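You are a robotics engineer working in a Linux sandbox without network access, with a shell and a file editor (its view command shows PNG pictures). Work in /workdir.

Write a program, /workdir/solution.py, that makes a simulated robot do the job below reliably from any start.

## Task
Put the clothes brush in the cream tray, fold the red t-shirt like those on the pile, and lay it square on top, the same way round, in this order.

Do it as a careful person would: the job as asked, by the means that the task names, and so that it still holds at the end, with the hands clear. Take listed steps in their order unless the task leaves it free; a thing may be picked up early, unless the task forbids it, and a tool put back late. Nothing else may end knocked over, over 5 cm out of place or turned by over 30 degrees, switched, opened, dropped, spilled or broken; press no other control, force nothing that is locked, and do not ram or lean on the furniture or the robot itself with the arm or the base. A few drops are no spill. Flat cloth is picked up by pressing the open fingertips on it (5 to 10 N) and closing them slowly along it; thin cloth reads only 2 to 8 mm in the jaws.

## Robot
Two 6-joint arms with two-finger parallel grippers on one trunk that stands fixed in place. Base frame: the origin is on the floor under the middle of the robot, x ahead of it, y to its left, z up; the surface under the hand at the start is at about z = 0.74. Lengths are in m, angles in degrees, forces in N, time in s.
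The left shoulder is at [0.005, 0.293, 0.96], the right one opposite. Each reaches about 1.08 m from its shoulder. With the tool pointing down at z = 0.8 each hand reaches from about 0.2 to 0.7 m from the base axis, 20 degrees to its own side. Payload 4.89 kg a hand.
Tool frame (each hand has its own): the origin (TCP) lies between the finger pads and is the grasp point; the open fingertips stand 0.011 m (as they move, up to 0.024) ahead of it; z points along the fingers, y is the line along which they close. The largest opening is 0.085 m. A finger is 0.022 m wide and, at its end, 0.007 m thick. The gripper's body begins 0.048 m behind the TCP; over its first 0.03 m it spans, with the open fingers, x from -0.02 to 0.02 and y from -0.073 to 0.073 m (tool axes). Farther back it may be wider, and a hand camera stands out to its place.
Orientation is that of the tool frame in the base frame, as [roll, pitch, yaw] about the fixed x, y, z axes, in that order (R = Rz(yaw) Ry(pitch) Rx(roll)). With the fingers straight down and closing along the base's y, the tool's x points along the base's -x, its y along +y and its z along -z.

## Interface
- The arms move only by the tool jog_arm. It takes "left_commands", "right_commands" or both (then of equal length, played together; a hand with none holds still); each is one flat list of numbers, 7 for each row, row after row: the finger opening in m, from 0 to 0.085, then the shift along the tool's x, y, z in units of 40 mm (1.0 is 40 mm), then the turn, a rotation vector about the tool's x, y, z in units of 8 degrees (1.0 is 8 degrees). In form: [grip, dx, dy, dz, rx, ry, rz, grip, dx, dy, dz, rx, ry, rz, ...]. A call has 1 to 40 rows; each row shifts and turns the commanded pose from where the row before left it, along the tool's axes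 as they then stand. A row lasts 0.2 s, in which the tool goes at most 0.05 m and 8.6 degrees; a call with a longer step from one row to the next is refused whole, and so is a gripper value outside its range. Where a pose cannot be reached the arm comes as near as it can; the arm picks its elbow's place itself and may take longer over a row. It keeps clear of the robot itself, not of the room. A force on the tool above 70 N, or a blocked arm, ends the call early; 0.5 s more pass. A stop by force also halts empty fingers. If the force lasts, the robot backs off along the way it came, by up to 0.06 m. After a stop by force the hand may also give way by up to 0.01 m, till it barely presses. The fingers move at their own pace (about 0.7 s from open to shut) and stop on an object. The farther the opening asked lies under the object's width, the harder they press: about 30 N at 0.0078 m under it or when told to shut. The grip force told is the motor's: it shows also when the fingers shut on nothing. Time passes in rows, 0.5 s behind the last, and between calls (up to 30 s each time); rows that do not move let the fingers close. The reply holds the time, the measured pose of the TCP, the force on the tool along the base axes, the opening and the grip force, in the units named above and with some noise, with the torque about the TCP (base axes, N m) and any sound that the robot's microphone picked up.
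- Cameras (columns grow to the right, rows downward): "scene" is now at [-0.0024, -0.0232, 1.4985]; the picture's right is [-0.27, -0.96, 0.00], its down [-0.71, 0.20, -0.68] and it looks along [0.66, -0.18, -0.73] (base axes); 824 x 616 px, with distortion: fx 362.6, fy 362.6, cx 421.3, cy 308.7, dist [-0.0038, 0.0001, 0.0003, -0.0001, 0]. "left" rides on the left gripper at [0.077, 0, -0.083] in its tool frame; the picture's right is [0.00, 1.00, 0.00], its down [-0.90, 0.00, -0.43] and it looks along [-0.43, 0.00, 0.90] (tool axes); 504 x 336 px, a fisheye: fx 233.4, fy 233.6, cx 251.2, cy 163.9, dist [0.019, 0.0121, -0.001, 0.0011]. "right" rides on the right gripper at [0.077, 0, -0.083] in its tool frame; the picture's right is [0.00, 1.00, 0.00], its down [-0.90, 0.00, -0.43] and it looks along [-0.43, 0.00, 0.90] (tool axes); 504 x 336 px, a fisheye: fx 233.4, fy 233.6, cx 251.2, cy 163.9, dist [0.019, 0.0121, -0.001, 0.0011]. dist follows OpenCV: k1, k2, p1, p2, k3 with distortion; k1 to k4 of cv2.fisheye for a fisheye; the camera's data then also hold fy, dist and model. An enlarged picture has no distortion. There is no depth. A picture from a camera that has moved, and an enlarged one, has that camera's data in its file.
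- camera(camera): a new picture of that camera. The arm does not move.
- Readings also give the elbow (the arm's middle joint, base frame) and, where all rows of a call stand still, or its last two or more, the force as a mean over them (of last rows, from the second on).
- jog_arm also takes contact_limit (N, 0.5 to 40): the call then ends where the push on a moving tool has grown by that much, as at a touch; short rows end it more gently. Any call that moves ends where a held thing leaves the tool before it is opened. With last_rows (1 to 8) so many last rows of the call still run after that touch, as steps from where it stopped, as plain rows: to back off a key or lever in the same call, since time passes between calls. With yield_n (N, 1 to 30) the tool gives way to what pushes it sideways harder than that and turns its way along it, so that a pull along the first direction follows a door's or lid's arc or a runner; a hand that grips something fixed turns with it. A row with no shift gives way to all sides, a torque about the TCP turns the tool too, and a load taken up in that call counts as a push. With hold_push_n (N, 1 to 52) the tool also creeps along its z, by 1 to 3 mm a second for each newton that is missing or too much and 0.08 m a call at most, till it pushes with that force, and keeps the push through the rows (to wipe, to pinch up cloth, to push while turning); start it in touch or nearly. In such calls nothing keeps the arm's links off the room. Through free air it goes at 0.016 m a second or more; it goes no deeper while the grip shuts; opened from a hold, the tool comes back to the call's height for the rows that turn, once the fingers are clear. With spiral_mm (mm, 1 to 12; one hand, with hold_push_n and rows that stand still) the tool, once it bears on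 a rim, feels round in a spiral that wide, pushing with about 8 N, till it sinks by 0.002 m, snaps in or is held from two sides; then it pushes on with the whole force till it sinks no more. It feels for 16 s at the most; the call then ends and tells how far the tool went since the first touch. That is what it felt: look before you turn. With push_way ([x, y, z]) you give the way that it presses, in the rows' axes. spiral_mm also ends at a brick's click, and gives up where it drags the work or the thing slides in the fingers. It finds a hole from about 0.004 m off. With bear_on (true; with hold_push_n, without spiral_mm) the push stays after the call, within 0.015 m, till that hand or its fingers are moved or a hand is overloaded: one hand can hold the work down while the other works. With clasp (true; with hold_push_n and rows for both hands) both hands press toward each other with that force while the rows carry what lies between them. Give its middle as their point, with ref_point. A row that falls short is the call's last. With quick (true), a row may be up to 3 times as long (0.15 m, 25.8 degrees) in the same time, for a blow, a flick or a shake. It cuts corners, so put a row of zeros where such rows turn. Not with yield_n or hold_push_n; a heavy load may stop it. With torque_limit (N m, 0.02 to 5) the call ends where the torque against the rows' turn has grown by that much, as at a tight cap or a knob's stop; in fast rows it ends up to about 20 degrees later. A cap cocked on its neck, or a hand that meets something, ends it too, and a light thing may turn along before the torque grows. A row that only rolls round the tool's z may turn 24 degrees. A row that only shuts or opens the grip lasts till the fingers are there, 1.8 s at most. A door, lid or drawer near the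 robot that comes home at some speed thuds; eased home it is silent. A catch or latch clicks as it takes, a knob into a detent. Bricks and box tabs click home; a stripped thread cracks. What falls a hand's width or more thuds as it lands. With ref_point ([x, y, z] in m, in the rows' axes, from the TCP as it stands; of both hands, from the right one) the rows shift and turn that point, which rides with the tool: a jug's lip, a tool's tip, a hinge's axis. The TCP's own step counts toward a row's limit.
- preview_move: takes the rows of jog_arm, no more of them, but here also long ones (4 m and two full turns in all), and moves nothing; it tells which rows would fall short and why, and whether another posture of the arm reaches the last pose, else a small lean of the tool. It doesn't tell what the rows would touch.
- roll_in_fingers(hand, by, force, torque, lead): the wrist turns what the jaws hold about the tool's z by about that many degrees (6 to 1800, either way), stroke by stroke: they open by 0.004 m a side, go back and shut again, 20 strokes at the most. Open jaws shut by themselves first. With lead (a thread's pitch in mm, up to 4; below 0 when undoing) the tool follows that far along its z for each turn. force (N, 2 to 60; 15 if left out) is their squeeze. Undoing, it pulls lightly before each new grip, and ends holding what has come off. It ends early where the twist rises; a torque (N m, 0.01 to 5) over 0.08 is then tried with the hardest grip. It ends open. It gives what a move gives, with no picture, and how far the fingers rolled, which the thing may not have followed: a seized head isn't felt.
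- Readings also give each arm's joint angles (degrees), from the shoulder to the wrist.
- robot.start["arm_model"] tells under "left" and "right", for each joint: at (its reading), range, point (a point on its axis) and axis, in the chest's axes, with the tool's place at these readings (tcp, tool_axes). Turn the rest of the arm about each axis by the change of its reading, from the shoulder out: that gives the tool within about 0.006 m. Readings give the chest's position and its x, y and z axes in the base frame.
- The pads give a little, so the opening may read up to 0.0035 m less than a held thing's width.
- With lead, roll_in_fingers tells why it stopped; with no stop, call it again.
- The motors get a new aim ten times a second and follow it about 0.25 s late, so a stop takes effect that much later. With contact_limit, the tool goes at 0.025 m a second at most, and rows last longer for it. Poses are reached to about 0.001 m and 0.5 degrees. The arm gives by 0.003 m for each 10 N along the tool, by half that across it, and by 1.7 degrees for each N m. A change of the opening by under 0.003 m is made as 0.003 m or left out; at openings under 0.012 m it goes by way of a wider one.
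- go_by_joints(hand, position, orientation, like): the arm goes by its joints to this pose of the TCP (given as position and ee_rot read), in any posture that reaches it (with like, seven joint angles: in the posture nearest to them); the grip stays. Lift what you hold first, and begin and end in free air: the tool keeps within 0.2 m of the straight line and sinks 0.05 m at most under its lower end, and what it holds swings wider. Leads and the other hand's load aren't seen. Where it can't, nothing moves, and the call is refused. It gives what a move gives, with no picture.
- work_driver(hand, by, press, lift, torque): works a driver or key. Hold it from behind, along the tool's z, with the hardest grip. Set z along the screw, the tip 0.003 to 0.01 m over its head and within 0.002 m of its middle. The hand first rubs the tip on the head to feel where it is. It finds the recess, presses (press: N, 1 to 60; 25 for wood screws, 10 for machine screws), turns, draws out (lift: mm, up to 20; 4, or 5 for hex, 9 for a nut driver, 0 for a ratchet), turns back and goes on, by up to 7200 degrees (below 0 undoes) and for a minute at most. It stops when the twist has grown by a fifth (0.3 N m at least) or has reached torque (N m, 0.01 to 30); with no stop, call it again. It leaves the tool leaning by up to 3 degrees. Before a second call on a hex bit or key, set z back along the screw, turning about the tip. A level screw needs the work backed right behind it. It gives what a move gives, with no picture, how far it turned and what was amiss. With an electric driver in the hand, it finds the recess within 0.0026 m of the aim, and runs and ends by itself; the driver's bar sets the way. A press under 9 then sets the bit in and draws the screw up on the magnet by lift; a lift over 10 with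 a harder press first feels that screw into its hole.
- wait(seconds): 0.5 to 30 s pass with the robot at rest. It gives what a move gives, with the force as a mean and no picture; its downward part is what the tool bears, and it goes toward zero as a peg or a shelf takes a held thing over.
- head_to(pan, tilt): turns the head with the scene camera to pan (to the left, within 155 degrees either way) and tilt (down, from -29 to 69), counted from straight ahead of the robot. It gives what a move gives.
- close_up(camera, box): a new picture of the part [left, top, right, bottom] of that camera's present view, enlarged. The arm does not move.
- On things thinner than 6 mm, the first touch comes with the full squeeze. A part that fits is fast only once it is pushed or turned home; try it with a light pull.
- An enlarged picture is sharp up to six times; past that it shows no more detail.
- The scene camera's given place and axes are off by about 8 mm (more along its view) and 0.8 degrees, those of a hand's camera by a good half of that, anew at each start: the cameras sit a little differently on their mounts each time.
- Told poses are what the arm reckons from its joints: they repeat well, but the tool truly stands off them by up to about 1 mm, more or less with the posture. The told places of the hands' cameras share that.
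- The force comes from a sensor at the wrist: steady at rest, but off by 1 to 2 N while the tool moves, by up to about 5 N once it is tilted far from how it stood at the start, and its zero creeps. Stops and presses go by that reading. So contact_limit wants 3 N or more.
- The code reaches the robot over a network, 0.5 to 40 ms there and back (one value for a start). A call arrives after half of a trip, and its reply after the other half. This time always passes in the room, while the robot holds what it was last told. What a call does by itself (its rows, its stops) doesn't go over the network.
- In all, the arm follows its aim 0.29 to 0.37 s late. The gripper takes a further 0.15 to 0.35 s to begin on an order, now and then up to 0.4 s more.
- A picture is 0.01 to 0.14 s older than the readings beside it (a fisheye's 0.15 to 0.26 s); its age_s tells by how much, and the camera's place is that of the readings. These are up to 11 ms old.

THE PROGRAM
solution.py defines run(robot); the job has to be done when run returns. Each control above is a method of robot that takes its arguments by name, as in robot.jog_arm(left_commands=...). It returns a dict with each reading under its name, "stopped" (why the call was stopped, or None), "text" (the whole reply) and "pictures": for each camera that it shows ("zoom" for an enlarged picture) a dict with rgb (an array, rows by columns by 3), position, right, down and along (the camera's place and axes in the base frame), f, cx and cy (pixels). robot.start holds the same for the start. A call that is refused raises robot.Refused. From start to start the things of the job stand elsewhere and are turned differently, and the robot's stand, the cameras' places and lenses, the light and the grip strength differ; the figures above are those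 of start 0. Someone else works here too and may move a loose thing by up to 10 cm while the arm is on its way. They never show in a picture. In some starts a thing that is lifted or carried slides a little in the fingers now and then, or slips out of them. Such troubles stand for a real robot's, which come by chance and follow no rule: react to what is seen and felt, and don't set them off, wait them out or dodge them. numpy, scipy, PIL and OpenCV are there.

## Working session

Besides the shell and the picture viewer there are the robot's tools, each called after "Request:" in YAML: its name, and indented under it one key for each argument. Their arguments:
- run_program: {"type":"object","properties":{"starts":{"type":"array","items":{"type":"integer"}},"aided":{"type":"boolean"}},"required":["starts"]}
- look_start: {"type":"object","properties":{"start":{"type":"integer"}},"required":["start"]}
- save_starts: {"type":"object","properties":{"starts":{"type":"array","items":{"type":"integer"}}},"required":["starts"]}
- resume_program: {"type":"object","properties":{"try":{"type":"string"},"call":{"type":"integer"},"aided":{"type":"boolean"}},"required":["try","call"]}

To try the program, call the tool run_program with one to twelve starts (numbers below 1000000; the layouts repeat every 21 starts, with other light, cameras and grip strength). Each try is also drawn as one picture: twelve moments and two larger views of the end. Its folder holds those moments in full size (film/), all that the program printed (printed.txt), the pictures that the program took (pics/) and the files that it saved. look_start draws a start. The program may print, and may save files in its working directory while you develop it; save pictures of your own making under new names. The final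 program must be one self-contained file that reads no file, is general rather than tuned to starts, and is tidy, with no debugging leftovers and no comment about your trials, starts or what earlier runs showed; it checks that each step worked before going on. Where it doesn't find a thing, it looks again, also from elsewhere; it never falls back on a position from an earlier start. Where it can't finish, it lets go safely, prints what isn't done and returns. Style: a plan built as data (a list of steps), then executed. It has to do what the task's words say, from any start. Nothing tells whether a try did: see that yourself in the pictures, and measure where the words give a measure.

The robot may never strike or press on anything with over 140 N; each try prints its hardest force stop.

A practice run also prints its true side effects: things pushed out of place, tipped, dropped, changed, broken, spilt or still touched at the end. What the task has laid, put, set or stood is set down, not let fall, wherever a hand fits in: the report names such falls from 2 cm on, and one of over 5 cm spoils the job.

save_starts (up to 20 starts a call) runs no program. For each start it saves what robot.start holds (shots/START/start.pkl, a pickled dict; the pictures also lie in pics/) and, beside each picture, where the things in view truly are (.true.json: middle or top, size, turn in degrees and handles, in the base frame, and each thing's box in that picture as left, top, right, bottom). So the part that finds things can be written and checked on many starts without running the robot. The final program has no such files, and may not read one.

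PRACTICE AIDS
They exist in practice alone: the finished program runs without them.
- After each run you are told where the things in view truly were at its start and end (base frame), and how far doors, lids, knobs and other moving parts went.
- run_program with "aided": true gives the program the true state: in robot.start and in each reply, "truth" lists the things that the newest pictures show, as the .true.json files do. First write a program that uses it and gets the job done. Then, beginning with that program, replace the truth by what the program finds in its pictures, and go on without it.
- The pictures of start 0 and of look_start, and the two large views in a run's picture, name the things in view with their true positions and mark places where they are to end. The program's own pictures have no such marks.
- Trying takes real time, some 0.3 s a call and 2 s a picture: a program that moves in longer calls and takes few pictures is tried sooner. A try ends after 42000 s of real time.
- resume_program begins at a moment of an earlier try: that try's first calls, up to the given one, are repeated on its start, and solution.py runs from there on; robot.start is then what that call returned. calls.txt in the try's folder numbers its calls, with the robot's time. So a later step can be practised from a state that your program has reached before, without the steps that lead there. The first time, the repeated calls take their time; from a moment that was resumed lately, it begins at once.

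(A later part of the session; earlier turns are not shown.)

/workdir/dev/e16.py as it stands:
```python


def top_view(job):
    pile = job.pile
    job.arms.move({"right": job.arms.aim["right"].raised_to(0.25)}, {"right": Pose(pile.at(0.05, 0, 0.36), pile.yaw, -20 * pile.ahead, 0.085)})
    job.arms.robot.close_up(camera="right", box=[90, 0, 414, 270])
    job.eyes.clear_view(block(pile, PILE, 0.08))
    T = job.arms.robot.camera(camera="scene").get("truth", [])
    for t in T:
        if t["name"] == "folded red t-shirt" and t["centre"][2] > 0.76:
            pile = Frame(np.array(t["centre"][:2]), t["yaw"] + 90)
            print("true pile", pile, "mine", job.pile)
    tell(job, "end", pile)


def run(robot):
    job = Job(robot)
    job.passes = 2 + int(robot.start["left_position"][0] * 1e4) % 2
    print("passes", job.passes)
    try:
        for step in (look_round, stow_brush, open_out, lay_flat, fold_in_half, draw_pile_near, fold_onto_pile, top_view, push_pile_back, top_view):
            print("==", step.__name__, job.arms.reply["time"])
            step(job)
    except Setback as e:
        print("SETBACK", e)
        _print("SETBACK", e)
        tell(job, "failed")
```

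```bash
cd /workdir && wc -l src/*.py dev/e16.py dev/head.py && cat src/s0_base.py
```

```text
  371 src/s0_base.py
   97 src/s1_cloth.py
  174 src/s2_camera.py
  115 src/s3_find.py
   86 src/s4_shirt.py
  260 src/s5_job.py
  204 src/s6_fold.py
   27 dev/e16.py
   45 dev/head.py
 1379 total
"""Put the clothes brush in the tray, fold the red t-shirt and lay it square on the pile.

Lengths are in metres and angles in degrees; places are in the robot's base frame.
"""
from functools import cached_property
from typing import NamedTuple

import cv2
import numpy as np
from scipy import ndimage
from scipy.optimize import least_squares
from scipy.spatial.transform import Rotation
from scipy.stats import siegelslopes

HANDS = ("left", "right")
OTHER = {"left": "right", "right": "left"}
SIDE = {"left": 1.0, "right": -1.0}
ARM_BASE = {h: np.array([0.06, 0.42 * SIDE[h], 0.96]) for h in HANDS}
TABLE_Z = 0.74
UP = np.array([0.0, 0.0, 1.0])

# Sizes: length, width, height.
TABLE = (0.8, 1.5)
TRAY = (0.19, 0.10, 0.022)
BRUSH = (0.13, 0.042, 0.03)
PILE = (0.372, 0.286, 0.039)

# The flat t-shirt as (from the hem, to the side): hem corner, armpit, cuff ends, shoulder, collar tip, back of the neck.
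HALF_SHIRT = np.array([(0, 0.243), (0.43, 0.243), (0.415, 0.285), (0.543, 0.366), (0.648, 0.205), (0.693, 0.075), (0.675, 0)])
SHIRT = np.vstack([HALF_SHIRT, HALF_SHIRT[-2::-1] * [1, -1]])
SLEEVE_SPOTS = np.array([(0.595, 0.25), (0.595, -0.25)])


class Setback(Exception):
    """A step did not work out; the message says what was seen or felt."""


# ---------------------------------------------------------------- plane geometry

def unit(angle):
    a = np.radians(angle)
    return np.stack([np.cos(a), np.sin(a)], -1)


def angle_of(v):
    v = np.asarray(v)
    return np.degrees(np.arctan2(v[..., 1], v[..., 0]))


def wrap(angle, period=360.0):
    return (angle + period / 2) % period - period / 2


def norm(v):
    return np.linalg.norm(v, axis=-1)


def above(xy, height):
    """The points at this height over the table."""
    xy = np.asarray(xy, float)[..., :2]
    return np.concatenate([xy, (TABLE_Z + height + 0 * xy[..., 0])[..., None]], -1)


def subdivided(corners, step):
    """Points along the sides of a polygon."""
    sides = zip(corners, np.roll(corners, -1, 0))
    return np.vstack([np.linspace(a, b, 1 + int(norm(b - a) / step), endpoint=False) for a, b in sides])


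class Frame(NamedTuple):
    """A place and a heading on the table; its own coordinates are (ahead, left)."""
    origin: np.ndarray
    yaw: float

    @property
    def ahead(self):
        return unit(self.yaw)

    @property
    def left(self):
        return unit(self.yaw + 90)

    def world(self, local):
        return self.origin + np.asarray(local, float) @ np.stack([self.ahead, self.left])

    def local(self, points):
        return (np.asarray(points, float)[..., :2] - self.origin) @ np.stack([self.ahead, self.left], 1)

    def at(self, ahead, left, height=0.0):
        return above(self.world([ahead, left]), height)

    def moved(self, ahead, left, turn=0.0):
        return Frame(self.world([ahead, left]), self.yaw + turn)

    def box(self, size, margin=0.0):
        return self.world((np.asarray(size[:2]) / 2 + margin) * [[1, 1], [1, -1], [-1, -1], [-1, 1]])

    def beyond(self, points, size):
        """How far the points lie outside a box of this size; below zero inside it."""
        excess = abs(self.local(points)) - np.asarray(size[:2]) / 2
        return norm(np.maximum(excess, 0)) + np.minimum(excess.max(-1), 0)


# ---------------------------------------------------------------- the arms

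class Pose(NamedTuple):
    """A hand's aim. What is None stays as it is.

    yaw is the heading of the slit between the fingers, tilt the level vector
    (in degrees) by which the fingertips lean out of the vertical.
    """
    pos: np.ndarray = None
    yaw: float = None
    tilt: np.ndarray = None
    grip: float = None

    def after(self, before):
        return Pose(*(b if a is None else np.asarray(a, float) for a, b in zip(self, before)))

    def towards(self, goal, share):
        return Pose(*(a + share * (b - a) for a, b in zip(self[:3], goal[:3])), goal.grip)

    def shifted(self, by):
        return self._replace(pos=self.pos + by)

    def raised_to(self, height):
        return self.shifted(max(TABLE_Z + height - self.pos[2], 0.002) * UP)

    @property
    def rotation(self):
        return tool_rotation(self.yaw, self.tilt)

    @property
    def along(self):
        return self.rotation.apply(UP)


UPRIGHT = np.zeros(2)
LINKS = [(0.062, 7), (0.066, 3), (0.048, 9), (0.048, 4), (0.048, 3), (0.045, 5), (0.027, 4), (0.018, 3), (0.022, 2)]
BALL_RADII = np.concatenate([np.full(count, radius) for radius, count in LINKS])
FINGER_BALLS = slice(-9, -2)
TILTS = np.array([(a, b) for a in range(-80, 81, 8) for b in range(-80, 81, 8) if np.hypot(a, b) <= 80], float)


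def tool_rotation(yaw, tilt):
    tilt = np.radians(tilt)
    lean = np.stack([tilt[..., 1], -tilt[..., 0], 0 * tilt[..., 0]], -1)
    turn = np.radians(yaw)[..., None] * UP
    return Rotation.from_rotvec(lean) * Rotation.from_rotvec(turn) * Rotation.from_rotvec([0, np.pi, 0])


def finger_reach(opening):
    """How far the fingertips stand ahead of the TCP."""
    return float(np.interp(opening, [0, 0.015, 0.03, 0.045, 0.06, 0.085], [0.0236, 0.0239, 0.0234, 0.0213, 0.0185, 0.0106]))


def bearing(hand, point):
    return angle_of(np.asarray(point)[..., :2] - ARM_BASE[hand][:2])


def arm_posture(hand, pos, yaw, tilt):
    """For each yaw and tilt: a cost of the strain on the joints, and the middles of balls that cover the arm."""
    x, y, z = np.moveaxis(tool_rotation(yaw, tilt).as_matrix(), 2, 0)
    base = ARM_BASE[hand] + 0 * z
    wrist3 = pos - 0.242 * z
    radius = np.maximum(norm((wrist3 - base)[:, :2]), 0.14)
    heading = bearing(hand, wrist3) + SIDE[hand] * np.degrees(np.arcsin(0.134 / radius))
    out = np.pad(unit(heading), ((0, 0), (0, 1)))
    aside = SIDE[hand] * np.cross(UP, out)
    link = SIDE[hand] * np.cross(z, aside)
    bend = norm(link)
    link /= np.maximum(bend, 1e-6)[:, None]
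    wrist2 = wrist3 - 0.1 * link
    wrist1 = wrist2 + 0.134 * aside
    span = norm(wrist1 - base)
    lift = np.arctan2((wrist1 - base)[:, 2], ((wrist1 - base) * out).sum(1))
    lift += np.arccos(np.clip((span ** 2 + 0.425 ** 2 - 0.392 ** 2) / (2 * 0.425 * span), -1, 1))
    elbow = base + 0.425 * (np.cos(lift)[:, None] * out + np.sin(lift)[:, None] * UP)
    roll = np.degrees(np.arccos(np.clip(-(x * link).sum(1), -1, 1)))
    excess = [(span - 0.76, 600), (span - 0.805, 5e4), (0.33 - span, 600), (0.22 - span, 5e4), (0.25 - radius, 5e3),
              (0.5 - bend, 2e3), (roll - 160, 50), (abs(yaw - heading) - 160, 50)]
    strain = sum(weight * np.maximum(e, 0) for e, weight in excess)
    ends = [(base - 0.138 * aside, elbow - 0.138 * aside), (elbow - 0.15 * aside, elbow + 0.01 * aside), (elbow, wrist1),
            (wrist1 + 0.01 * aside, wrist2), (wrist2 - 0.025 * link, wrist3), (wrist3 - 0.025 * z, pos - 0.09 * z),
            (pos - 0.06 * z - 0.04 * y, pos - 0.06 * z + 0.04 * y), (pos - 0.03 * z, pos + 0.008 * z),
            (pos - 0.095 * z + 0.04 * x, pos - 0.092 * z + 0.082 * x)]
    balls = np.concatenate([np.linspace(a, b, count, axis=1) for (a, b), (_, count) in zip(ends, LINKS)], 1)
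    return strain, balls


def balls_at(hand, pose):
    return arm_posture(hand, pose.pos, np.array([pose.yaw]), np.array([pose.tilt]))[1][0]


def arm_gaps(postures, other):
    """The clearance between each of many postures of one arm and one posture of the other."""
    squared = (postures ** 2).sum(2)[..., None] + (other ** 2).sum(1) - 2 * postures @ other.T
    return (np.sqrt(np.maximum(squared, 0)) - BALL_RADII[:, None] - BALL_RADII).min((1, 2))


class Options(NamedTuple):
    """Poses that a hand could take, and what each of them costs."""
    pos: np.ndarray
    yaw: np.ndarray
    tilt: np.ndarray
    cost: np.ndarray


def options_near(pose):
    turns = np.repeat([0.0, -15, 15, -35, 35, -60, 60], len(TILTS))
    leans = np.tile(TILTS, (7, 1))
    cost = 1.5 * abs(turns) + 0.5 * norm(leans) + 0.4 * abs(leans @ unit(pose.yaw))
    return Options(pose.pos + np.zeros((len(turns), 3)), pose.yaw + turns, pose.tilt + leans, cost)


def resting_options(hand, now):
    """Upright poses high over the table and beside the robot."""
    turn, radius, height = (a.ravel() for a in np.meshgrid(np.arange(-30.0, 101, 10), np.arange(0.36, 0.85, 0.08), [0.28, 0.4]))
    pos = above(ARM_BASE[hand][:2] + radius[:, None] * unit(SIDE[hand] * turn), height)
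    return Options(pos, SIDE[hand] * turn, np.zeros((len(pos), 2)), 20 * norm(pos - now.pos))


class Arms:
    """Moves both hands along straight legs; the tools lean as far as reach and clearance ask."""

    def __init__(self, robot):
        self.robot = robot
        self.reply = robot.start
        self.walls = []
        self.holding = set()
        self.aim = {}
        for hand in HANDS:
            shut = self.reply[hand + "_grasp_force"] > 5
            self.aim[hand] = self.measured(hand, 0.0 if shut else float(np.clip(self.opening(hand), 0, 0.085)))

    def opening(self, hand):
        return self.reply[hand + "_opening"]

    def force(self, hand):
        return np.array(self.reply[hand + "_wrist_force"], float)

    def measured(self, hand, grip=None):
        pos = np.array(self.reply[hand + "_position"], float)
        rotation = Rotation.from_euler("xyz", self.reply[hand + "_ee_rot"], degrees=True)
        z = rotation.apply(UP)
        tilt = np.degrees(np.arctan2(norm(z[:2]), -z[2])) * unit(angle_of(z))
        twist = (tool_rotation(0.0, tilt).inv() * rotation).as_rotvec(degrees=True)[2]
        return Pose(pos, bearing(hand, pos) + wrap(-twist - bearing(hand, pos)), tilt, grip)

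    def room_cost(self, balls):
        """Grows as an arm comes near the table top or a wall."""
        floor = balls[..., 2] - BALL_RADII - TABLE_Z
        floor[:, FINGER_BALLS] = 1.0
        cost = 4e3 * np.maximum(0.012 - floor.min(1), 0)
        for point, inward in self.walls:
            gap = ((balls[..., :2] - point) @ inward - BALL_RADII).min(1)
            cost += 3e3 * np.maximum(0.03 - gap, 0) + 2e5 * np.maximum(-gap, 0)
        return cost

    def choose(self, options, poses):
        """The cheapest of each hand's options. A hand without options stands at its pose, or gives way if it is empty."""
        balls = {h: balls_at(h, poses[h]) for h in HANDS if h not in options}
        short, best = {}, {}
        for hand, o in options.items():
            strain, postures = arm_posture(hand, o.pos, o.yaw, o.tilt)
            cost = o.cost + strain + self.room_cost(postures)
            order = np.argsort(cost)[:500]
            short[hand] = (order, cost[order], postures[order])
            best[hand], balls[hand] = order[0], postures[order[0]]
        if len(self.holding | set(options)) == 2 and arm_gaps(balls["left"][None], balls["right"])[0] < 0.035:
            for weight in (300, 1000, 5000):
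                for hand, (order, cost, postures) in short.items():
                    k = np.argmin(cost + weight * np.maximum(0.035 - arm_gaps(postures, balls[OTHER[hand]]), 0))
                    best[hand], balls[hand] = order[k], postures[k]
        return {h: Pose(o.pos[best[h]], o.yaw[best[h]], o.tilt[best[h]], poses[h].grip) for h, o in options.items()}

    def is_easy(self, poses, hands, most):
        balls = {}
        for hand, pose in poses.items():
            strain, balls[hand] = arm_posture(hand, pose.pos, np.array([pose.yaw]), np.array([pose.tilt]))
            if hand in hands and (strain + self.room_cost(balls[hand]))[0] > most:
                return False
        return len(self.holding | set(hands)) < 2 or arm_gaps(balls["left"], balls["right"][0])[0] > 0.025

    def eased(self, poses, hands, most):
        if self.is_easy(poses, hands, most):
            return poses
        return {**poses, **self.choose({h: options_near(poses[h]) for h in hands}, poses)}

    def trace(self, legs, step):
        """The poses of both hands, row by row.

        A leg maps hands to poses. It may also give its own "step" (the way in
        one row), and "exact" if the tools are not to lean otherwise than told.
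        """
        now, rows = dict(self.aim), []
        for leg in legs:
            hands = [h for h in HANDS if h in leg]
            goal = {h: leg.get(h, Pose()).after(now[h]) for h in HANDS}
            stations = [goal]
            if not leg.get("exact"):
                goal = self.eased(goal, hands, 5)
                count = int(max(max(norm(goal[h].pos - now[h].pos) / 0.07, abs(goal[h].yaw - now[h].yaw) / 25) for h in hands)) + 1
                between = ({h: now[h].towards(goal[h], k / count) for h in HANDS} for k in range(1, count))
                between = [(poses, self.eased(poses, hands, 60)) for poses in between]
                stations = [eased for poses, eased in between if eased is not poses] + [goal]
            for station in stations:
                count = max(max(norm(station[h].pos - now[h].pos) / leg.get("step", step),
                                (abs(station[h].yaw - now[h].yaw) ** 1.5 + norm(station[h].tilt - now[h].tilt) ** 1.5) ** (2 / 3) / 8.2)
                            for h in hands)
                count = max(1, int(np.ceil(count - 1e-6)))
                rows += [{h: now[h].towards(station[h], k / count) for h in HANDS} for k in range(1, count + 1)]
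                now = station
        return rows

    def give_way(self, hand, rows):
        """Take this empty hand aside if the other arm needs its room for these rows."""
        way = np.vstack([balls_at(OTHER[hand], row[OTHER[hand]]) for row in [self.aim] + rows[::-2]])

        def gaps(postures):
            return np.min([arm_gaps(postures, balls) for balls in way.reshape(-1, len(BALL_RADII), 3)], 0)

        if gaps(balls_at(hand, self.aim[hand])[None])[0] < 0.03:
            rest = resting_options(hand, self.aim[hand])
            crowding = 3e3 * np.maximum(0.12 - gaps(arm_posture(hand, *rest[:3])[1]), 0)
            legs = [{hand: self.aim[hand].raised_to(0.2)}, self.choose({hand: rest._replace(cost=rest.cost + crowding)}, self.aim)]
            self.play([hand], self.trace(legs, 0.049))

    def commands(self, rows):
        """The rows as steps of jog_arm; one that turns a tool too far is halved."""
        now, pending, steps = self.aim, list(rows), []
        while pending:
            row = pending[0]
            turns = {h: (now[h].rotation.inv() * row[h].rotation).as_rotvec(degrees=True) for h in HANDS}
            if max(norm(t) for t in turns.values()) > 8.5:
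                pending.insert(0, {h: now[h].towards(row[h], 0.5) for h in HANDS})
                continue
            shifts = {h: now[h].rotation.inv().apply(row[h].pos - now[h].pos) for h in HANDS}
            steps.append((row, {h: [float(v) for v in (row[h].grip, *shifts[h] / 0.04, *turns[h] / 8)] for h in HANDS}))
            now = pending.pop(0)
        return steps

    def move(self, *legs, step=0.049, pressing=False, **limits):
        """Go along the legs and tell whether the hands got there. A pressing hand is meant to lag behind its aim."""
        hands = [h for h in HANDS if any(h in leg for leg in legs)]
        rows = self.trace(legs, step)
        for idle in set(HANDS) - set(hands) - self.holding:
            self.give_way(idle, rows)
            rows = [{**row, idle: self.aim[idle]} for row in rows]
        return self.play(hands, rows, pressing, **limits)

    def play(self, hands, rows, pressing=False, **limits):
        steps = self.commands(rows)
        for first in range(0, len(steps), 40):
            part = steps[first:first + 40]
            self.reply = self.robot.jog_arm(**{h + "_commands": [v for _, c in part for v in c[h]] for h in hands}, **limits)
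            self.aim = dict(part[-1][0])
            reached = {h: self.measured(h, self.aim[h].grip) for h in hands}
            cut_short = bool(self.reply["stopped"]) or "out of reach" in self.reply["text"] or any(
                norm(p.pos - self.aim[h].pos) > 0.02 or (p.rotation.inv() * self.aim[h].rotation).magnitude() > 0.07
                for h, p in reached.items())
            if cut_short or not pressing:
                self.aim.update(reached)
            if cut_short:
                return False
        return True

    def go(self, *legs, **options):
        """A move that has to get through."""
        if not self.move(*legs, **options):
            raise Setback(f"a move was cut short ({self.reply['stopped'] or 'out of reach'})")
```

```bash
cd /workdir && cat src/s1_cloth.py src/s2_camera.py
```

```text
# ---------------------------------------------------------------- handling cloth

def touching(pose, xy, height, opening):
    """The pose with its fingertips, open so wide, round this place and the lower one at this height over the table."""
    slopes = abs(pose.rotation.as_matrix()[..., 2, :2])
    foot = above(xy, height) + (slopes @ [0.009, opening / 2])[..., None] * UP
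    return pose._replace(pos=foot - finger_reach(opening) * pose.along, grip=opening)


def pinch_options(hand, xy, pleat, firmness):
    """Poses with both fingertips level; firmness is how much the pleat's heading matters."""
    yaw, lean = (a.ravel() for a in np.meshgrid(pleat + np.arange(-360.0, 361, 10), np.arange(-40.0, 41, 10)))
    poses = touching(Pose(None, yaw, lean[:, None] * unit(yaw)), xy, 0.004, 0.0)
    cost = firmness * abs(wrap(yaw - pleat, 180)) + 0.7 * abs(lean) + 0.1 * abs(yaw - bearing(hand, xy))
    return Options(poses.pos, yaw, poses.tilt, cost)


def pinch(arms, spots, opening=0.05, thickness=0.002, firmness=1.0):
    """Press the open fingertips on the cloth and shut them slowly. spots maps hands to (place, pleat heading)."""
    poses = arms.choose({h: pinch_options(h, *spots[h], firmness) for h in spots}, arms.aim)
    height = {h: thickness - 0.002 for h in spots}

    def at(rise, gap, sway=0.0, **more):
        return dict({h: touching(poses[h], spots[h][0] + sway * unit(poses[h].yaw), height[h] + rise, gap) for h in spots}, **more)

    arms.go(at(0.09, opening), at(0.02, opening, exact=True))
    idle = {h: arms.force(h)[2] for h in spots}
    arms.move(at(0.006, opening, exact=True), at(0, opening, exact=True), pressing=True)
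    for _ in range(6):
        missing = {h: 7.0 - arms.force(h)[2] + idle[h] for h in spots}
        if max(map(abs, missing.values())) < 2.8:
            break
        for hand in spots:
            height[hand] -= np.clip(0.0003 * missing[hand], -0.004, 0.003)
        arms.move(at(0, opening, exact=True), pressing=True)
    gaps = opening * np.array([0.75, 0.5, 0.25, 0, 0, 0, 0])
    for _ in range(3):
        # A row that sways a little keeps its usual length instead of waiting for the fingers.
        if arms.move(*(at(0.0001 * k, gap, 0.0012 * (1 - k % 2), exact=True) for k, gap in enumerate(gaps)), pressing=True):
            break
        gaps = gaps[-4:]
    arms.holding |= set(spots)
    print("pinch", {h: (round(poses[h].yaw), round(norm(poses[h].tilt)), "z %.4f" % height[h], round(7 - missing[h], 1), arms.opening(h), arms.reply[h + "_grasp_force"]) for h in spots}, arms.reply["time"])  # DEV


def let_go(arms, hands=HANDS, opening=0.03):
    """Open a little and draw the fingers out backwards."""
    back = {h: arms.aim[h].shifted(-0.045 * arms.aim[h].along)._replace(grip=opening) for h in hands}
    arms.move(dict({h: Pose(grip=opening) for h in hands}, exact=True), dict(back, exact=True, step=0.025),
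              {h: back[h].shifted(0.05 * UP) for h in hands})
    arms.holding -= set(hands)


def has_cloth(arms, hand):
    return arms.opening(hand) > 0.0012


def carry(arms, *legs, **options):
    """A move with cloth in the hands that has to get through and keep the cloth."""
    arrived = arms.move(*legs, **options)
    for hand in arms.holding:
        if not has_cloth(arms, hand):
            raise Setback(f"the {hand} hand has lost the shirt")
    if not arrived:
        raise Setback(f"a move with the shirt was cut short ({arms.reply['stopped'] or 'out of reach'})")


class Hold:
    """Cloth between both hands. Its frame lies midway between them, with the left hand on its left."""

    def __init__(self, arms):
        left, right = (arms.aim[h].pos[:2] for h in HANDS)
        self.arms, self.width = arms, norm(left - right)
        self.frame = Frame((left + right) / 2, wrap(angle_of(left - right) - 90))
        self.yaw = {h: arms.aim[h].yaw - self.frame.yaw for h in HANDS}
        self.tilt = {h: self.frame.local(self.frame.origin + arms.aim[h].tilt) for h in HANDS}

    def straighten_hands(self):
        self.yaw, self.tilt = {h: 0.0 for h in HANDS}, {h: UPRIGHT for h in HANDS}

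    def at(self, frame, ahead, height, lean=0.0):
        """The leg that brings the hands level across the frame, the fingertips leaning ahead."""
        tilts = {h: frame.world(self.tilt[h] + [lean, 0]) - frame.origin for h in HANDS}
        return {h: Pose(frame.at(ahead, SIDE[h] * self.width / 2, height), frame.yaw + self.yaw[h], tilts[h]) for h in HANDS}

    def tension(self):
        across = self.arms.aim["left"].pos - self.arms.aim["right"].pos
        return (self.arms.force("right") - self.arms.force("left")) @ across / norm(across) / 2

    def tauten(self, most):
        """Draw the hands apart till the cloth between them is taut."""
        arms, across = self.arms, np.append(Hold(self.arms).frame.left, 0)
        arms.move(dict({h: arms.aim[h].shifted(SIDE[h] * (most - self.width) / 2 * across) for h in HANDS}, exact=True), step=0.02, contact_limit=3)
        self.width = Hold(arms).width - 0.012
        print("taut %.3f" % Hold(arms).width, "T %.1f" % self.tension(), arms.reply["time"])  # DEV


# ---------------------------------------------------------------- pictures

class Picture:
    """A picture with its camera, whose told place is put right by a small turn and shift (mount)."""

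    def __init__(self, data, mount=np.zeros(6), arm_balls=()):
        self.data = data
        self.arm_balls = arm_balls
        told = np.stack([data["right"], data["down"], data["along"]], 1)
        self.axes = told @ Rotation.from_rotvec(mount[:3]).as_matrix()
        self.position = np.asarray(data["position"]) + told @ mount[3:]
        self.shape = data["rgb"].shape[:2]

    def pixels(self, points):
        d = self.data
        x, y, z = np.moveaxis((np.asarray(points, float) - self.position) @ self.axes, -1, 0)
        a, b = x / np.maximum(z, 1e-3), y / np.maximum(z, 1e-3)
        if d.get("model") == "fisheye":
            off_axis = np.hypot(x, y) + 1e-12
            angle = np.arctan2(off_axis, z)
            scale = angle * np.polyval([*d["dist"][::-1], 1], angle ** 2) / off_axis
            a, b = x * scale, y * scale
        elif d.get("dist") is not None:
            k1, k2, p1, p2, k3 = d["dist"]
            a, b = np.clip(a, -20, 20), np.clip(b, -20, 20)
            r2 = np.minimum(a * a + b * b, 3)
            radial = np.polyval([k3, k2, k1, 1], r2)
            a, b = a * radial + 2 * p1 * a * b + p2 * (r2 + 2 * a * a), b * radial + p1 * (r2 + 2 * b * b) + 2 * p2 * a * b
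        return np.clip(np.stack([d["cx"] + d["f"] * a, d["cy"] + d.get("fy", d["f"]) * b], -1), -3e4, 3e4)

    def sample(self, image, points):
        """The values of an image of this picture's size at a grid of points."""
        pixels = self.pixels(points).astype(np.float32)
        return cv2.remap(image.astype(np.float32), pixels[..., 0], pixels[..., 1], cv2.INTER_LINEAR)

    def cover(self, solids):
        """The pixels taken up by convex solids, each given by points."""
        mask = np.zeros(self.shape, np.uint8)
        for points in solids:
            points = points[(points - self.position) @ self.axes[:, 2] > 0.02]
            if len(points):
                cv2.fillConvexPoly(mask, cv2.convexHull(self.pixels(points).astype(np.int32)), 1)
        return mask > 0

    @cached_property
    def channels(self):
        """The logarithms of red, green and blue."""
        return np.moveaxis(np.log(cv2.GaussianBlur(self.data["rgb"].astype(np.float32), (0, 0), 0.8) + 4), 2, 0)

    @cached_property
    def hidden(self):
        """The pixels that the arms may take up."""
        rims = []
        for balls in self.arm_balls:
            for middle, radius in zip(balls, BALL_RADII + 0.012):
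                across = np.linalg.svd((middle - self.position)[None])[2][1:]
                rims.append(middle + radius * unit(np.arange(0, 360, 30)) @ across)
        return self.cover(rims)

    @cached_property
    def red(self):
        r, g, b = self.channels
        return (r - g - 1.2 * np.maximum(g - b, 0) > 0.4) & (r > np.log(22))


def block(frame, size, margin=0.0):
    """The corners of a box that stands on the table."""
    corners = frame.box(size, margin)
    return np.vstack([above(corners, 0.0), above(corners, size[2])])


def share_hidden(eye, points, postures, balls=slice(None)):
    """For each posture of an arm, the share of the points that it hides from the eye."""
    lengths = norm(points - eye)
    middles = postures[:, balls] - eye
    along = middles @ ((points - eye) / lengths[:, None]).T
    nearest = np.clip(along, 0, lengths)
    squared = (middles ** 2).sum(2)[..., None] - 2 * nearest * along + nearest ** 2
    return (squared < (BALL_RADII[balls, None] + 0.02) ** 2).any(1).mean(1)


class Eyes:
    """The scene camera on the head, and the cameras on the hands."""

    def __init__(self, robot, arms):
        self.robot, self.arms = robot, arms
        self.mount = np.zeros(6)
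        self.wide = self.look()

    def develop(self, data):
        return Picture(data, self.mount, [balls_at(h, self.arms.aim[h]) for h in HANDS])

    def look(self):
        self.wide = self.develop(self.robot.camera(camera="scene")["pictures"]["scene"])
        return self.wide

    def from_hand(self, hand):
        return Picture(self.robot.camera(camera=hand)["pictures"][hand])

    def turn_to(self, point):
        way = point - self.wide.position * UP
        self.robot.head_to(pan=float(angle_of(way)), tilt=float(min(np.degrees(np.arctan2(-way[2], norm(way[:2]))), 65)))
        return self.look()

    def close_up(self, points):
        """An enlarged picture that holds all the points; the head turns if it has to."""
        size = np.array(self.wide.shape[::-1])
        pixels = self.wide.pixels(points)
        if (pixels < 0).any() or (pixels > size).any():
            pixels = self.turn_to(np.mean(points, 0)).pixels(points)
        box = np.clip([pixels.min(0), pixels.max(0)], 0, size)
        return self.develop(self.robot.close_up(camera="scene", box=[int(v) for v in box.ravel()])["pictures"]["zoom"])

    def clear_view(self, corners, hands=HANDS):
        """Take these hands out of the way, then give a close-up of the space between the corners."""
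        corners = np.asarray(corners)
        points = np.unique((2 * corners[:, None] + corners).reshape(-1, 3) / 3, axis=0)
        arms, options = self.arms, {}
        for hand in hands:
            now = arms.aim[hand]
            if now.pos[2] > TABLE_Z + 0.2 and share_hidden(self.wide.position, points, balls_at(hand, now)[None])[0] == 0:
                continue
            rest = resting_options(hand, now)
            options[hand] = rest._replace(cost=rest.cost + 600 * share_hidden(self.wide.position, points, arm_posture(hand, *rest[:3])[1]))
        if options:
            arms.move({h: arms.aim[h].raised_to(0.2) for h in options}, arms.choose(options, arms.aim))
        return self.close_up(corners)


class Patch:
    """A square grid of places on the table."""

    def __init__(self, middle, half, cell):
        self.corner, self.cell = np.asarray(middle[:2]) - half, cell
        ticks = np.arange(0, 2 * half, cell)
        self.xy = self.corner + np.stack(np.meshgrid(ticks, ticks, indexing="ij"), -1)

    def read(self, values, xy):
        index = np.moveaxis((np.asarray(xy) - self.corner) / self.cell, -1, 0)
        return ndimage.map_coordinates(values, index, order=1, mode="nearest")


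def largest_blob(mask):
    labels, count = ndimage.label(mask)
    return labels == 1 + np.argmax(np.bincount(labels.ravel())[1:]) if count else mask > 0


class Silhouette:
    """The largest red shape round a place, seen from above as if it lay at this height."""

    def __init__(self, picture, middle, blind=False, height=0.005, half=0.6, table=None):
        self.patch = Patch(middle, half, 0.0025)
        mask = picture.sample(picture.red & ~np.asarray(blind), above(self.patch.xy, height)) > 0.5
        if table is not None:
            mask &= table.moved(-0.1, 0).beyond(self.patch.xy, (TABLE[0] + 0.2, TABLE[1])) < 0
        self.mask = ndimage.binary_fill_holes(largest_blob(ndimage.binary_opening(mask, np.ones((2, 2)))))
        self.points = self.patch.xy[self.mask]
        self.area = len(self.points) * self.patch.cell ** 2

    @cached_property
    def depths(self):
        inside, outside = (cv2.distanceTransform(m.astype(np.uint8), cv2.DIST_L2, 5) for m in (self.mask, ~self.mask))
        return ndimage.gaussian_filter((inside - outside).astype(float), 1.0) * self.patch.cell

    def depth(self, xy):
        """How far the places lie inside the outline; below zero outside it."""
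        return self.patch.read(self.depths, xy)

    def extent(self, start, way, most=0.7):
        """How far the shape reaches from each start along the way."""
        lengths = np.arange(0, most, 0.001)
        return ((self.depth(np.asarray(start)[..., None, :] + lengths[:, None] * way) > 0) * lengths).max(-1)
```

```bash
cd /workdir && cat src/s3_find.py src/s4_shirt.py
```

```text
# ---------------------------------------------------------------- finding the rigid things

def find_table(picture):
    """The table's middle and heading, from where its colour begins and ends. The view has to be on the table."""
    sight = picture.axes[:, 2]
    middle = (picture.position + sight * (TABLE_Z - picture.position[2]) / sight[2])[:2]
    patch = Patch(middle, 1.15, 0.005)
    grid = above(patch.xy, 0.0)
    seen = picture.sample(~picture.hidden & ~ndimage.binary_dilation(picture.red, iterations=3), grid) > 0.99
    colours = np.stack([cv2.GaussianBlur(picture.sample(c, grid), (0, 0), 0.8) for c in picture.channels], -1)
    change = colours - np.median(colours[seen & (norm(patch.xy - middle) < 0.3)], axis=0)
    shade = change.mean(2)
    likeness = np.exp(-(norm(change - shade[..., None]) / 0.07) ** 2 - (shade / 0.5) ** 2)
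    slope = np.stack(np.gradient(likeness), -1)
    at_edge = ndimage.binary_erosion(seen, iterations=4) & (norm(slope) > 0.02)
    places, slope = patch.xy[at_edge], slope[at_edge]
    ticks = np.arange(-1.6, 1.6, 0.005)

    def rise(way, among=slice(None)):
        votes = np.histogram((places[among] - middle) @ way, ticks, weights=slope[among] @ way)[0]
        return ndimage.gaussian_filter1d(votes, 1.2)

    yaws = np.arange(-70, 70, 0.25)
    votes = np.array([rise(unit(yaw)) for yaw in yaws]) * (abs(ticks[1:] + 0.4) < 0.32)
    best, front = np.unravel_index(np.argmax(votes), votes.shape)
    table = Frame(middle, yaws[best]).moved(ticks[front] + 0.0025 + TABLE[0] / 2, 0)
    ends = ndimage.gaussian_filter1d(rise(table.left, abs(table.local(places)[:, 0]) < TABLE[0] / 2), 2.0)
    span = round(TABLE[1] / 0.005)
    return table.moved(0, ticks[np.argmax(ends[:-span] - ends[span:])] + TABLE[1] / 2)


def best_box(picture, image, height, size, patch, yaws, table):
    """The box in which the image stands out most from a band round it: the contrast, and the box's frame."""
    plan = picture.sample(image, above(patch.xy, height)) * (table.beyond(patch.xy, TABLE) < 0.0)
    plan = cv2.GaussianBlur(plan, (0, 0), 0.03 * size[0] / patch.cell)
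    centre = (len(plan) - 1) / 2
    inner, outer = (tuple(int((s + band) / patch.cell) // 2 * 2 + 1 for s in size[1::-1]) for band in (0, 0.04))
    share = np.prod(inner) / np.prod(outer)
    best = (-np.inf, None)
    for yaw in yaws:
        turned = cv2.warpAffine(plan, cv2.getRotationMatrix2D((centre, centre), -float(yaw), 1), plan.shape)
        contrast = (cv2.blur(turned, inner) - cv2.blur(turned, outer)) / (1 - share)
        peak = np.unravel_index(np.argmax(contrast), contrast.shape)
        if contrast[peak] > best[0]:
            best = (contrast[peak], Frame(patch.corner + centre * patch.cell, yaw).moved(*(np.array(peak) - centre) * patch.cell))
    return best


def find_box(picture, image, height, size, table, near, least):
    """The frame of a box-shaped thing, sought near a place or on the whole table; None if none stands out enough."""
    patch = Patch(table.origin, 0.9, 0.006) if near is None else Patch(near, 0.16 + 0.7 * size[0], 0.004)
    rough = best_box(picture, image, height, size, patch, table.yaw + np.arange(-90, 90, 6), table)[1]
    patch = Patch(rough.origin, 0.04 + 0.7 * size[0], 0.0015)
    contrast, frame = best_box(picture, image, height, size, patch, rough.yaw + np.arange(-6, 6.1, 0.5), table)
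    print("   box", size, "contrast %.2f" % contrast, frame)  # DEV
    return frame if contrast > least else None


def on_table(picture, table):
    """The pixels that show the table top or what lies on it."""
    return picture.cover([above(subdivided(table.box(TABLE, -0.03), 0.05), 0.0)]) & ~picture.hidden


def creaminess(picture, table):
    """From 0 to 1 for each pixel, as it is lighter and warmer than the table."""
    r, g, b = picture.channels
    cream, shown = r - b + (r + g + b) / 6, on_table(picture, table) & ~picture.red
    if not shown.any():
        return np.zeros(picture.shape)
    return np.clip((cream - np.median(cream[shown]) - 0.02) / 0.15, 0, 1) * (r > np.median(r[shown]) - 0.25) * (r - g < 0.6) * shown


def find_tray(picture, table, near=None):
    return find_box(picture, creaminess(picture, table), 0.012, (TRAY[0] + 0.012, TRAY[1] + 0.01), table, near, 0.35)


def tray_has_moved(picture, table, tray, hand_pose):
    """Whether some of the tray shows outside its known place; the hand and the brush in it may hide the rest."""
    brush = block(Frame(hand_pose.pos[:2], hand_pose.yaw), (*BRUSH[:2], 0.06), 0.02) + (hand_pose.pos[2] - TABLE_Z - 0.04) * UP
    patch = Patch(tray.origin, 0.2, 0.002)
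    cream = picture.sample(creaminess(picture, table) * ~picture.cover([brush]), above(patch.xy, 0.012)) > 0.5
    astray = ndimage.binary_opening(cream & (tray.beyond(patch.xy, TRAY) > 0.012), np.ones((5, 5)))
    print("   astray", astray.sum() * patch.cell ** 2)  # DEV
    return astray.sum() * patch.cell ** 2 > 0.001


def find_pile(picture, table, near=None):
    image = np.where(picture.hidden, 0.4, ndimage.binary_fill_holes(picture.red))
    body = find_box(picture, image, 0.024, (PILE[0] + 0.005, PILE[1] + 0.005), table, near, 0.5)
    # The sloping shoulders leave the far corners empty, which draws the best box back.
    return body and body.moved(0.01, 0)


def find_brush(picture, table, top, near=None):
    """The brush by its wooden back, which is taken to lie at the height top."""
    r, g, b = picture.channels
    image = np.clip((g - b - 0.5 * (r - g) - 0.17) / 0.25, 0, 1) * (r > np.log(50)) * on_table(picture, table)
    return find_box(picture, image, top - 0.005, (BRUSH[0] + 0.004, BRUSH[1] + 0.004), table, near, 0.35)


def find_fingertip(picture, pose):
    """The end of the nearer of two shut fingers: where it is, and where the picture shows it (None if it doesn't)."""
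    x, y, z = pose.rotation.as_matrix().T
    end = pose.pos + finger_reach(0) * z + 0.007 * y * np.sign(y @ (picture.position - pose.pos))
    across, along = np.meshgrid(np.arange(-0.065, 0.065, 0.0005), np.arange(-0.065, 0.065, 0.0005))
    grid = end + across[..., None] * x + along[..., None] * z
    pattern = np.ones((57, 81), np.float32)
    pattern[:33, 18:63] = 0
    match = cv2.matchTemplate(picture.sample(np.logaddexp(picture.channels.max(0), 3.0), grid), pattern, cv2.TM_CCOEFF_NORMED)
    row, column = np.unravel_index(np.argmax(match), match.shape)
    print("   tip %.2f" % match.max(), end, across[0, column + 40].round(4), along[row + 32, 0].round(4))  # DEV
    face_on = abs(y @ (end - picture.position)) > 0.7 * norm(end - picture.position)
    return end, picture.pixels(grid[row + 32, column + 40]) if face_on and match.max() > 0.78 else None


# ---------------------------------------------------------------- measuring the shirt

def hang_length(picture, top, blind):
    """How far the cloth hangs down below this point."""
    side = np.append(unit(angle_of(top - picture.position) + 90), 0)
    across, down = np.meshgrid(np.arange(-0.25, 0.25, 0.004), np.arange(0, top[2] - TABLE_Z + 0.04, 0.004))
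    cloth = largest_blob(picture.sample(picture.red & ~blind, top + across[..., None] * side - down[..., None] * UP) > 0.5)
    if cloth.sum() < 300:
        raise Setback("no shirt is seen to hang from the hand")
    return down[cloth].max()


def inside_edge(shirt, xy, inset):
    """The nearest place so far inside the outline, and the heading into the cloth there."""
    places = shirt.patch.xy[abs(shirt.depths - inset) < 0.002]
    if not len(places):
        raise Setback("the shirt is not where it was laid")
    spot = places[np.argmin(norm(places - xy))]
    ring = unit(np.arange(0, 360, 20))
    return spot, angle_of(shirt.depth(spot + 0.025 * ring) @ ring)


def find_tip(shirt, root, allowed=None):
    """Where to pinch the end of the cloth that lies farthest from the root, and the heading into the cloth."""
    points = shirt.points if allowed is None else shirt.points[allowed]
    if len(points) < 50:
        raise Setback("the shirt's end is not seen on the table")
    tip = points[np.argmax(norm(points - root))]
    heading = angle_of(shirt.points[norm(shirt.points - tip) < 0.05].mean(0) - tip)
    return tip + 0.028 * unit(heading), heading


def find_sleeves(shirt, line, width):
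    """Where to pinch the sleeves of a shirt that hung between two hands and was laid down behind their line.

    It lies doubled along that line, so its outline tells which two points were held.
    """
    across = np.linspace(-0.45, 0.45, 28) * width
    seen = shirt.extent(line.world([(0, s) for s in across]), -line.ahead)
    outline = subdivided(SHIRT, 0.012)
    inward = [0.38, 0] - outline[::2]
    holds = outline[::2] + 0.025 * inward / norm(inward)[:, None]
    best = None
    for left, right in holds[np.argwhere(abs(norm(holds[:, None] - holds) + 0.03 - min(width, 0.78)) < 0.07)]:
        fold, scale = Frame((left + right) / 2, angle_of(left - right) - 90), [1, width / norm(left - right)]
        depth, along = (fold.local(outline) * scale).T
        flaps = np.where(abs(along - across[:, None]) < 0.009, depth, 0)
        error = seen - abs(flaps).max(1)
        misfit = abs(error - np.median(error)).mean() + 0.15 * abs(np.median(error)) + 0.1 * abs(norm(left - right) - width)
        if best is None or misfit < best[0]:
            best = misfit, fold.local(SLEEVE_SPOTS) * scale, flaps, np.median(error), left, right
    if best is None or best[0] > 0.05:
        raise Setback("the shirt does not lie open enough to tell its sleeves")
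    print("   fit %.3f shift %.3f" % (best[0], best[3]), best[4], best[5], best[1].tolist(), "seen", seen[::3])  # DEV
    spots, flaps, shift = best[1:4]
    found = {}
    for hand, (depth, along) in zip(HANDS, spots[np.argsort(-spots[:, 1])]):
        other_flap = np.interp(along, across, (-np.sign(depth) * flaps).max(1))
        if abs(along) < width / 2 - 0.13 and abs(depth) < other_flap + 0.02:
            raise Setback("a sleeve lies under other cloth")
        found[hand] = inside_edge(shirt, line.world([-abs(depth) - shift, along]), 0.022)
    return found


def square_up(shirt, frame, stations):
    """The frame at the middle of the cloth's near edge, and the cloth's reach to either side at these distances from it."""
    across = np.linspace(-0.18, 0.18, 19)
    for _ in range(4):
        sides = np.array([shirt.extent(frame.world([(s, 0) for s in stations]), SIDE[h] * frame.left, 0.45) for h in HANDS])
        frame = frame.moved(0, np.median(sides[0] - sides[1]) / 2)
        edge = 0.2 - shirt.extent(frame.world([(0.2, s) for s in across]), -frame.ahead, 0.4)
        slope, offset = siegelslopes(edge, across)
        frame = frame.moved(offset, 0, -np.degrees(np.arctan(slope)))
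    print("   squared", frame, "edge", (edge - offset - slope * across)[::2], "sides", sides.tolist())  # DEV
    if abs(edge - offset - slope * across).mean() > 0.012:
        raise Setback("the shirt's near edge is not straight")
    return frame, sides


def find_print(picture, shirt, height=0.005):
    """The places at which the pale lettering shows on the cloth."""
    green = picture.sample(picture.channels[1], above(shirt.patch.xy, height))
    inside = shirt.depths > 0.03
    return shirt.patch.xy[inside & (green > np.median(green[shirt.mask]) + 0.9)] if inside.any() else np.zeros((0, 2))
```

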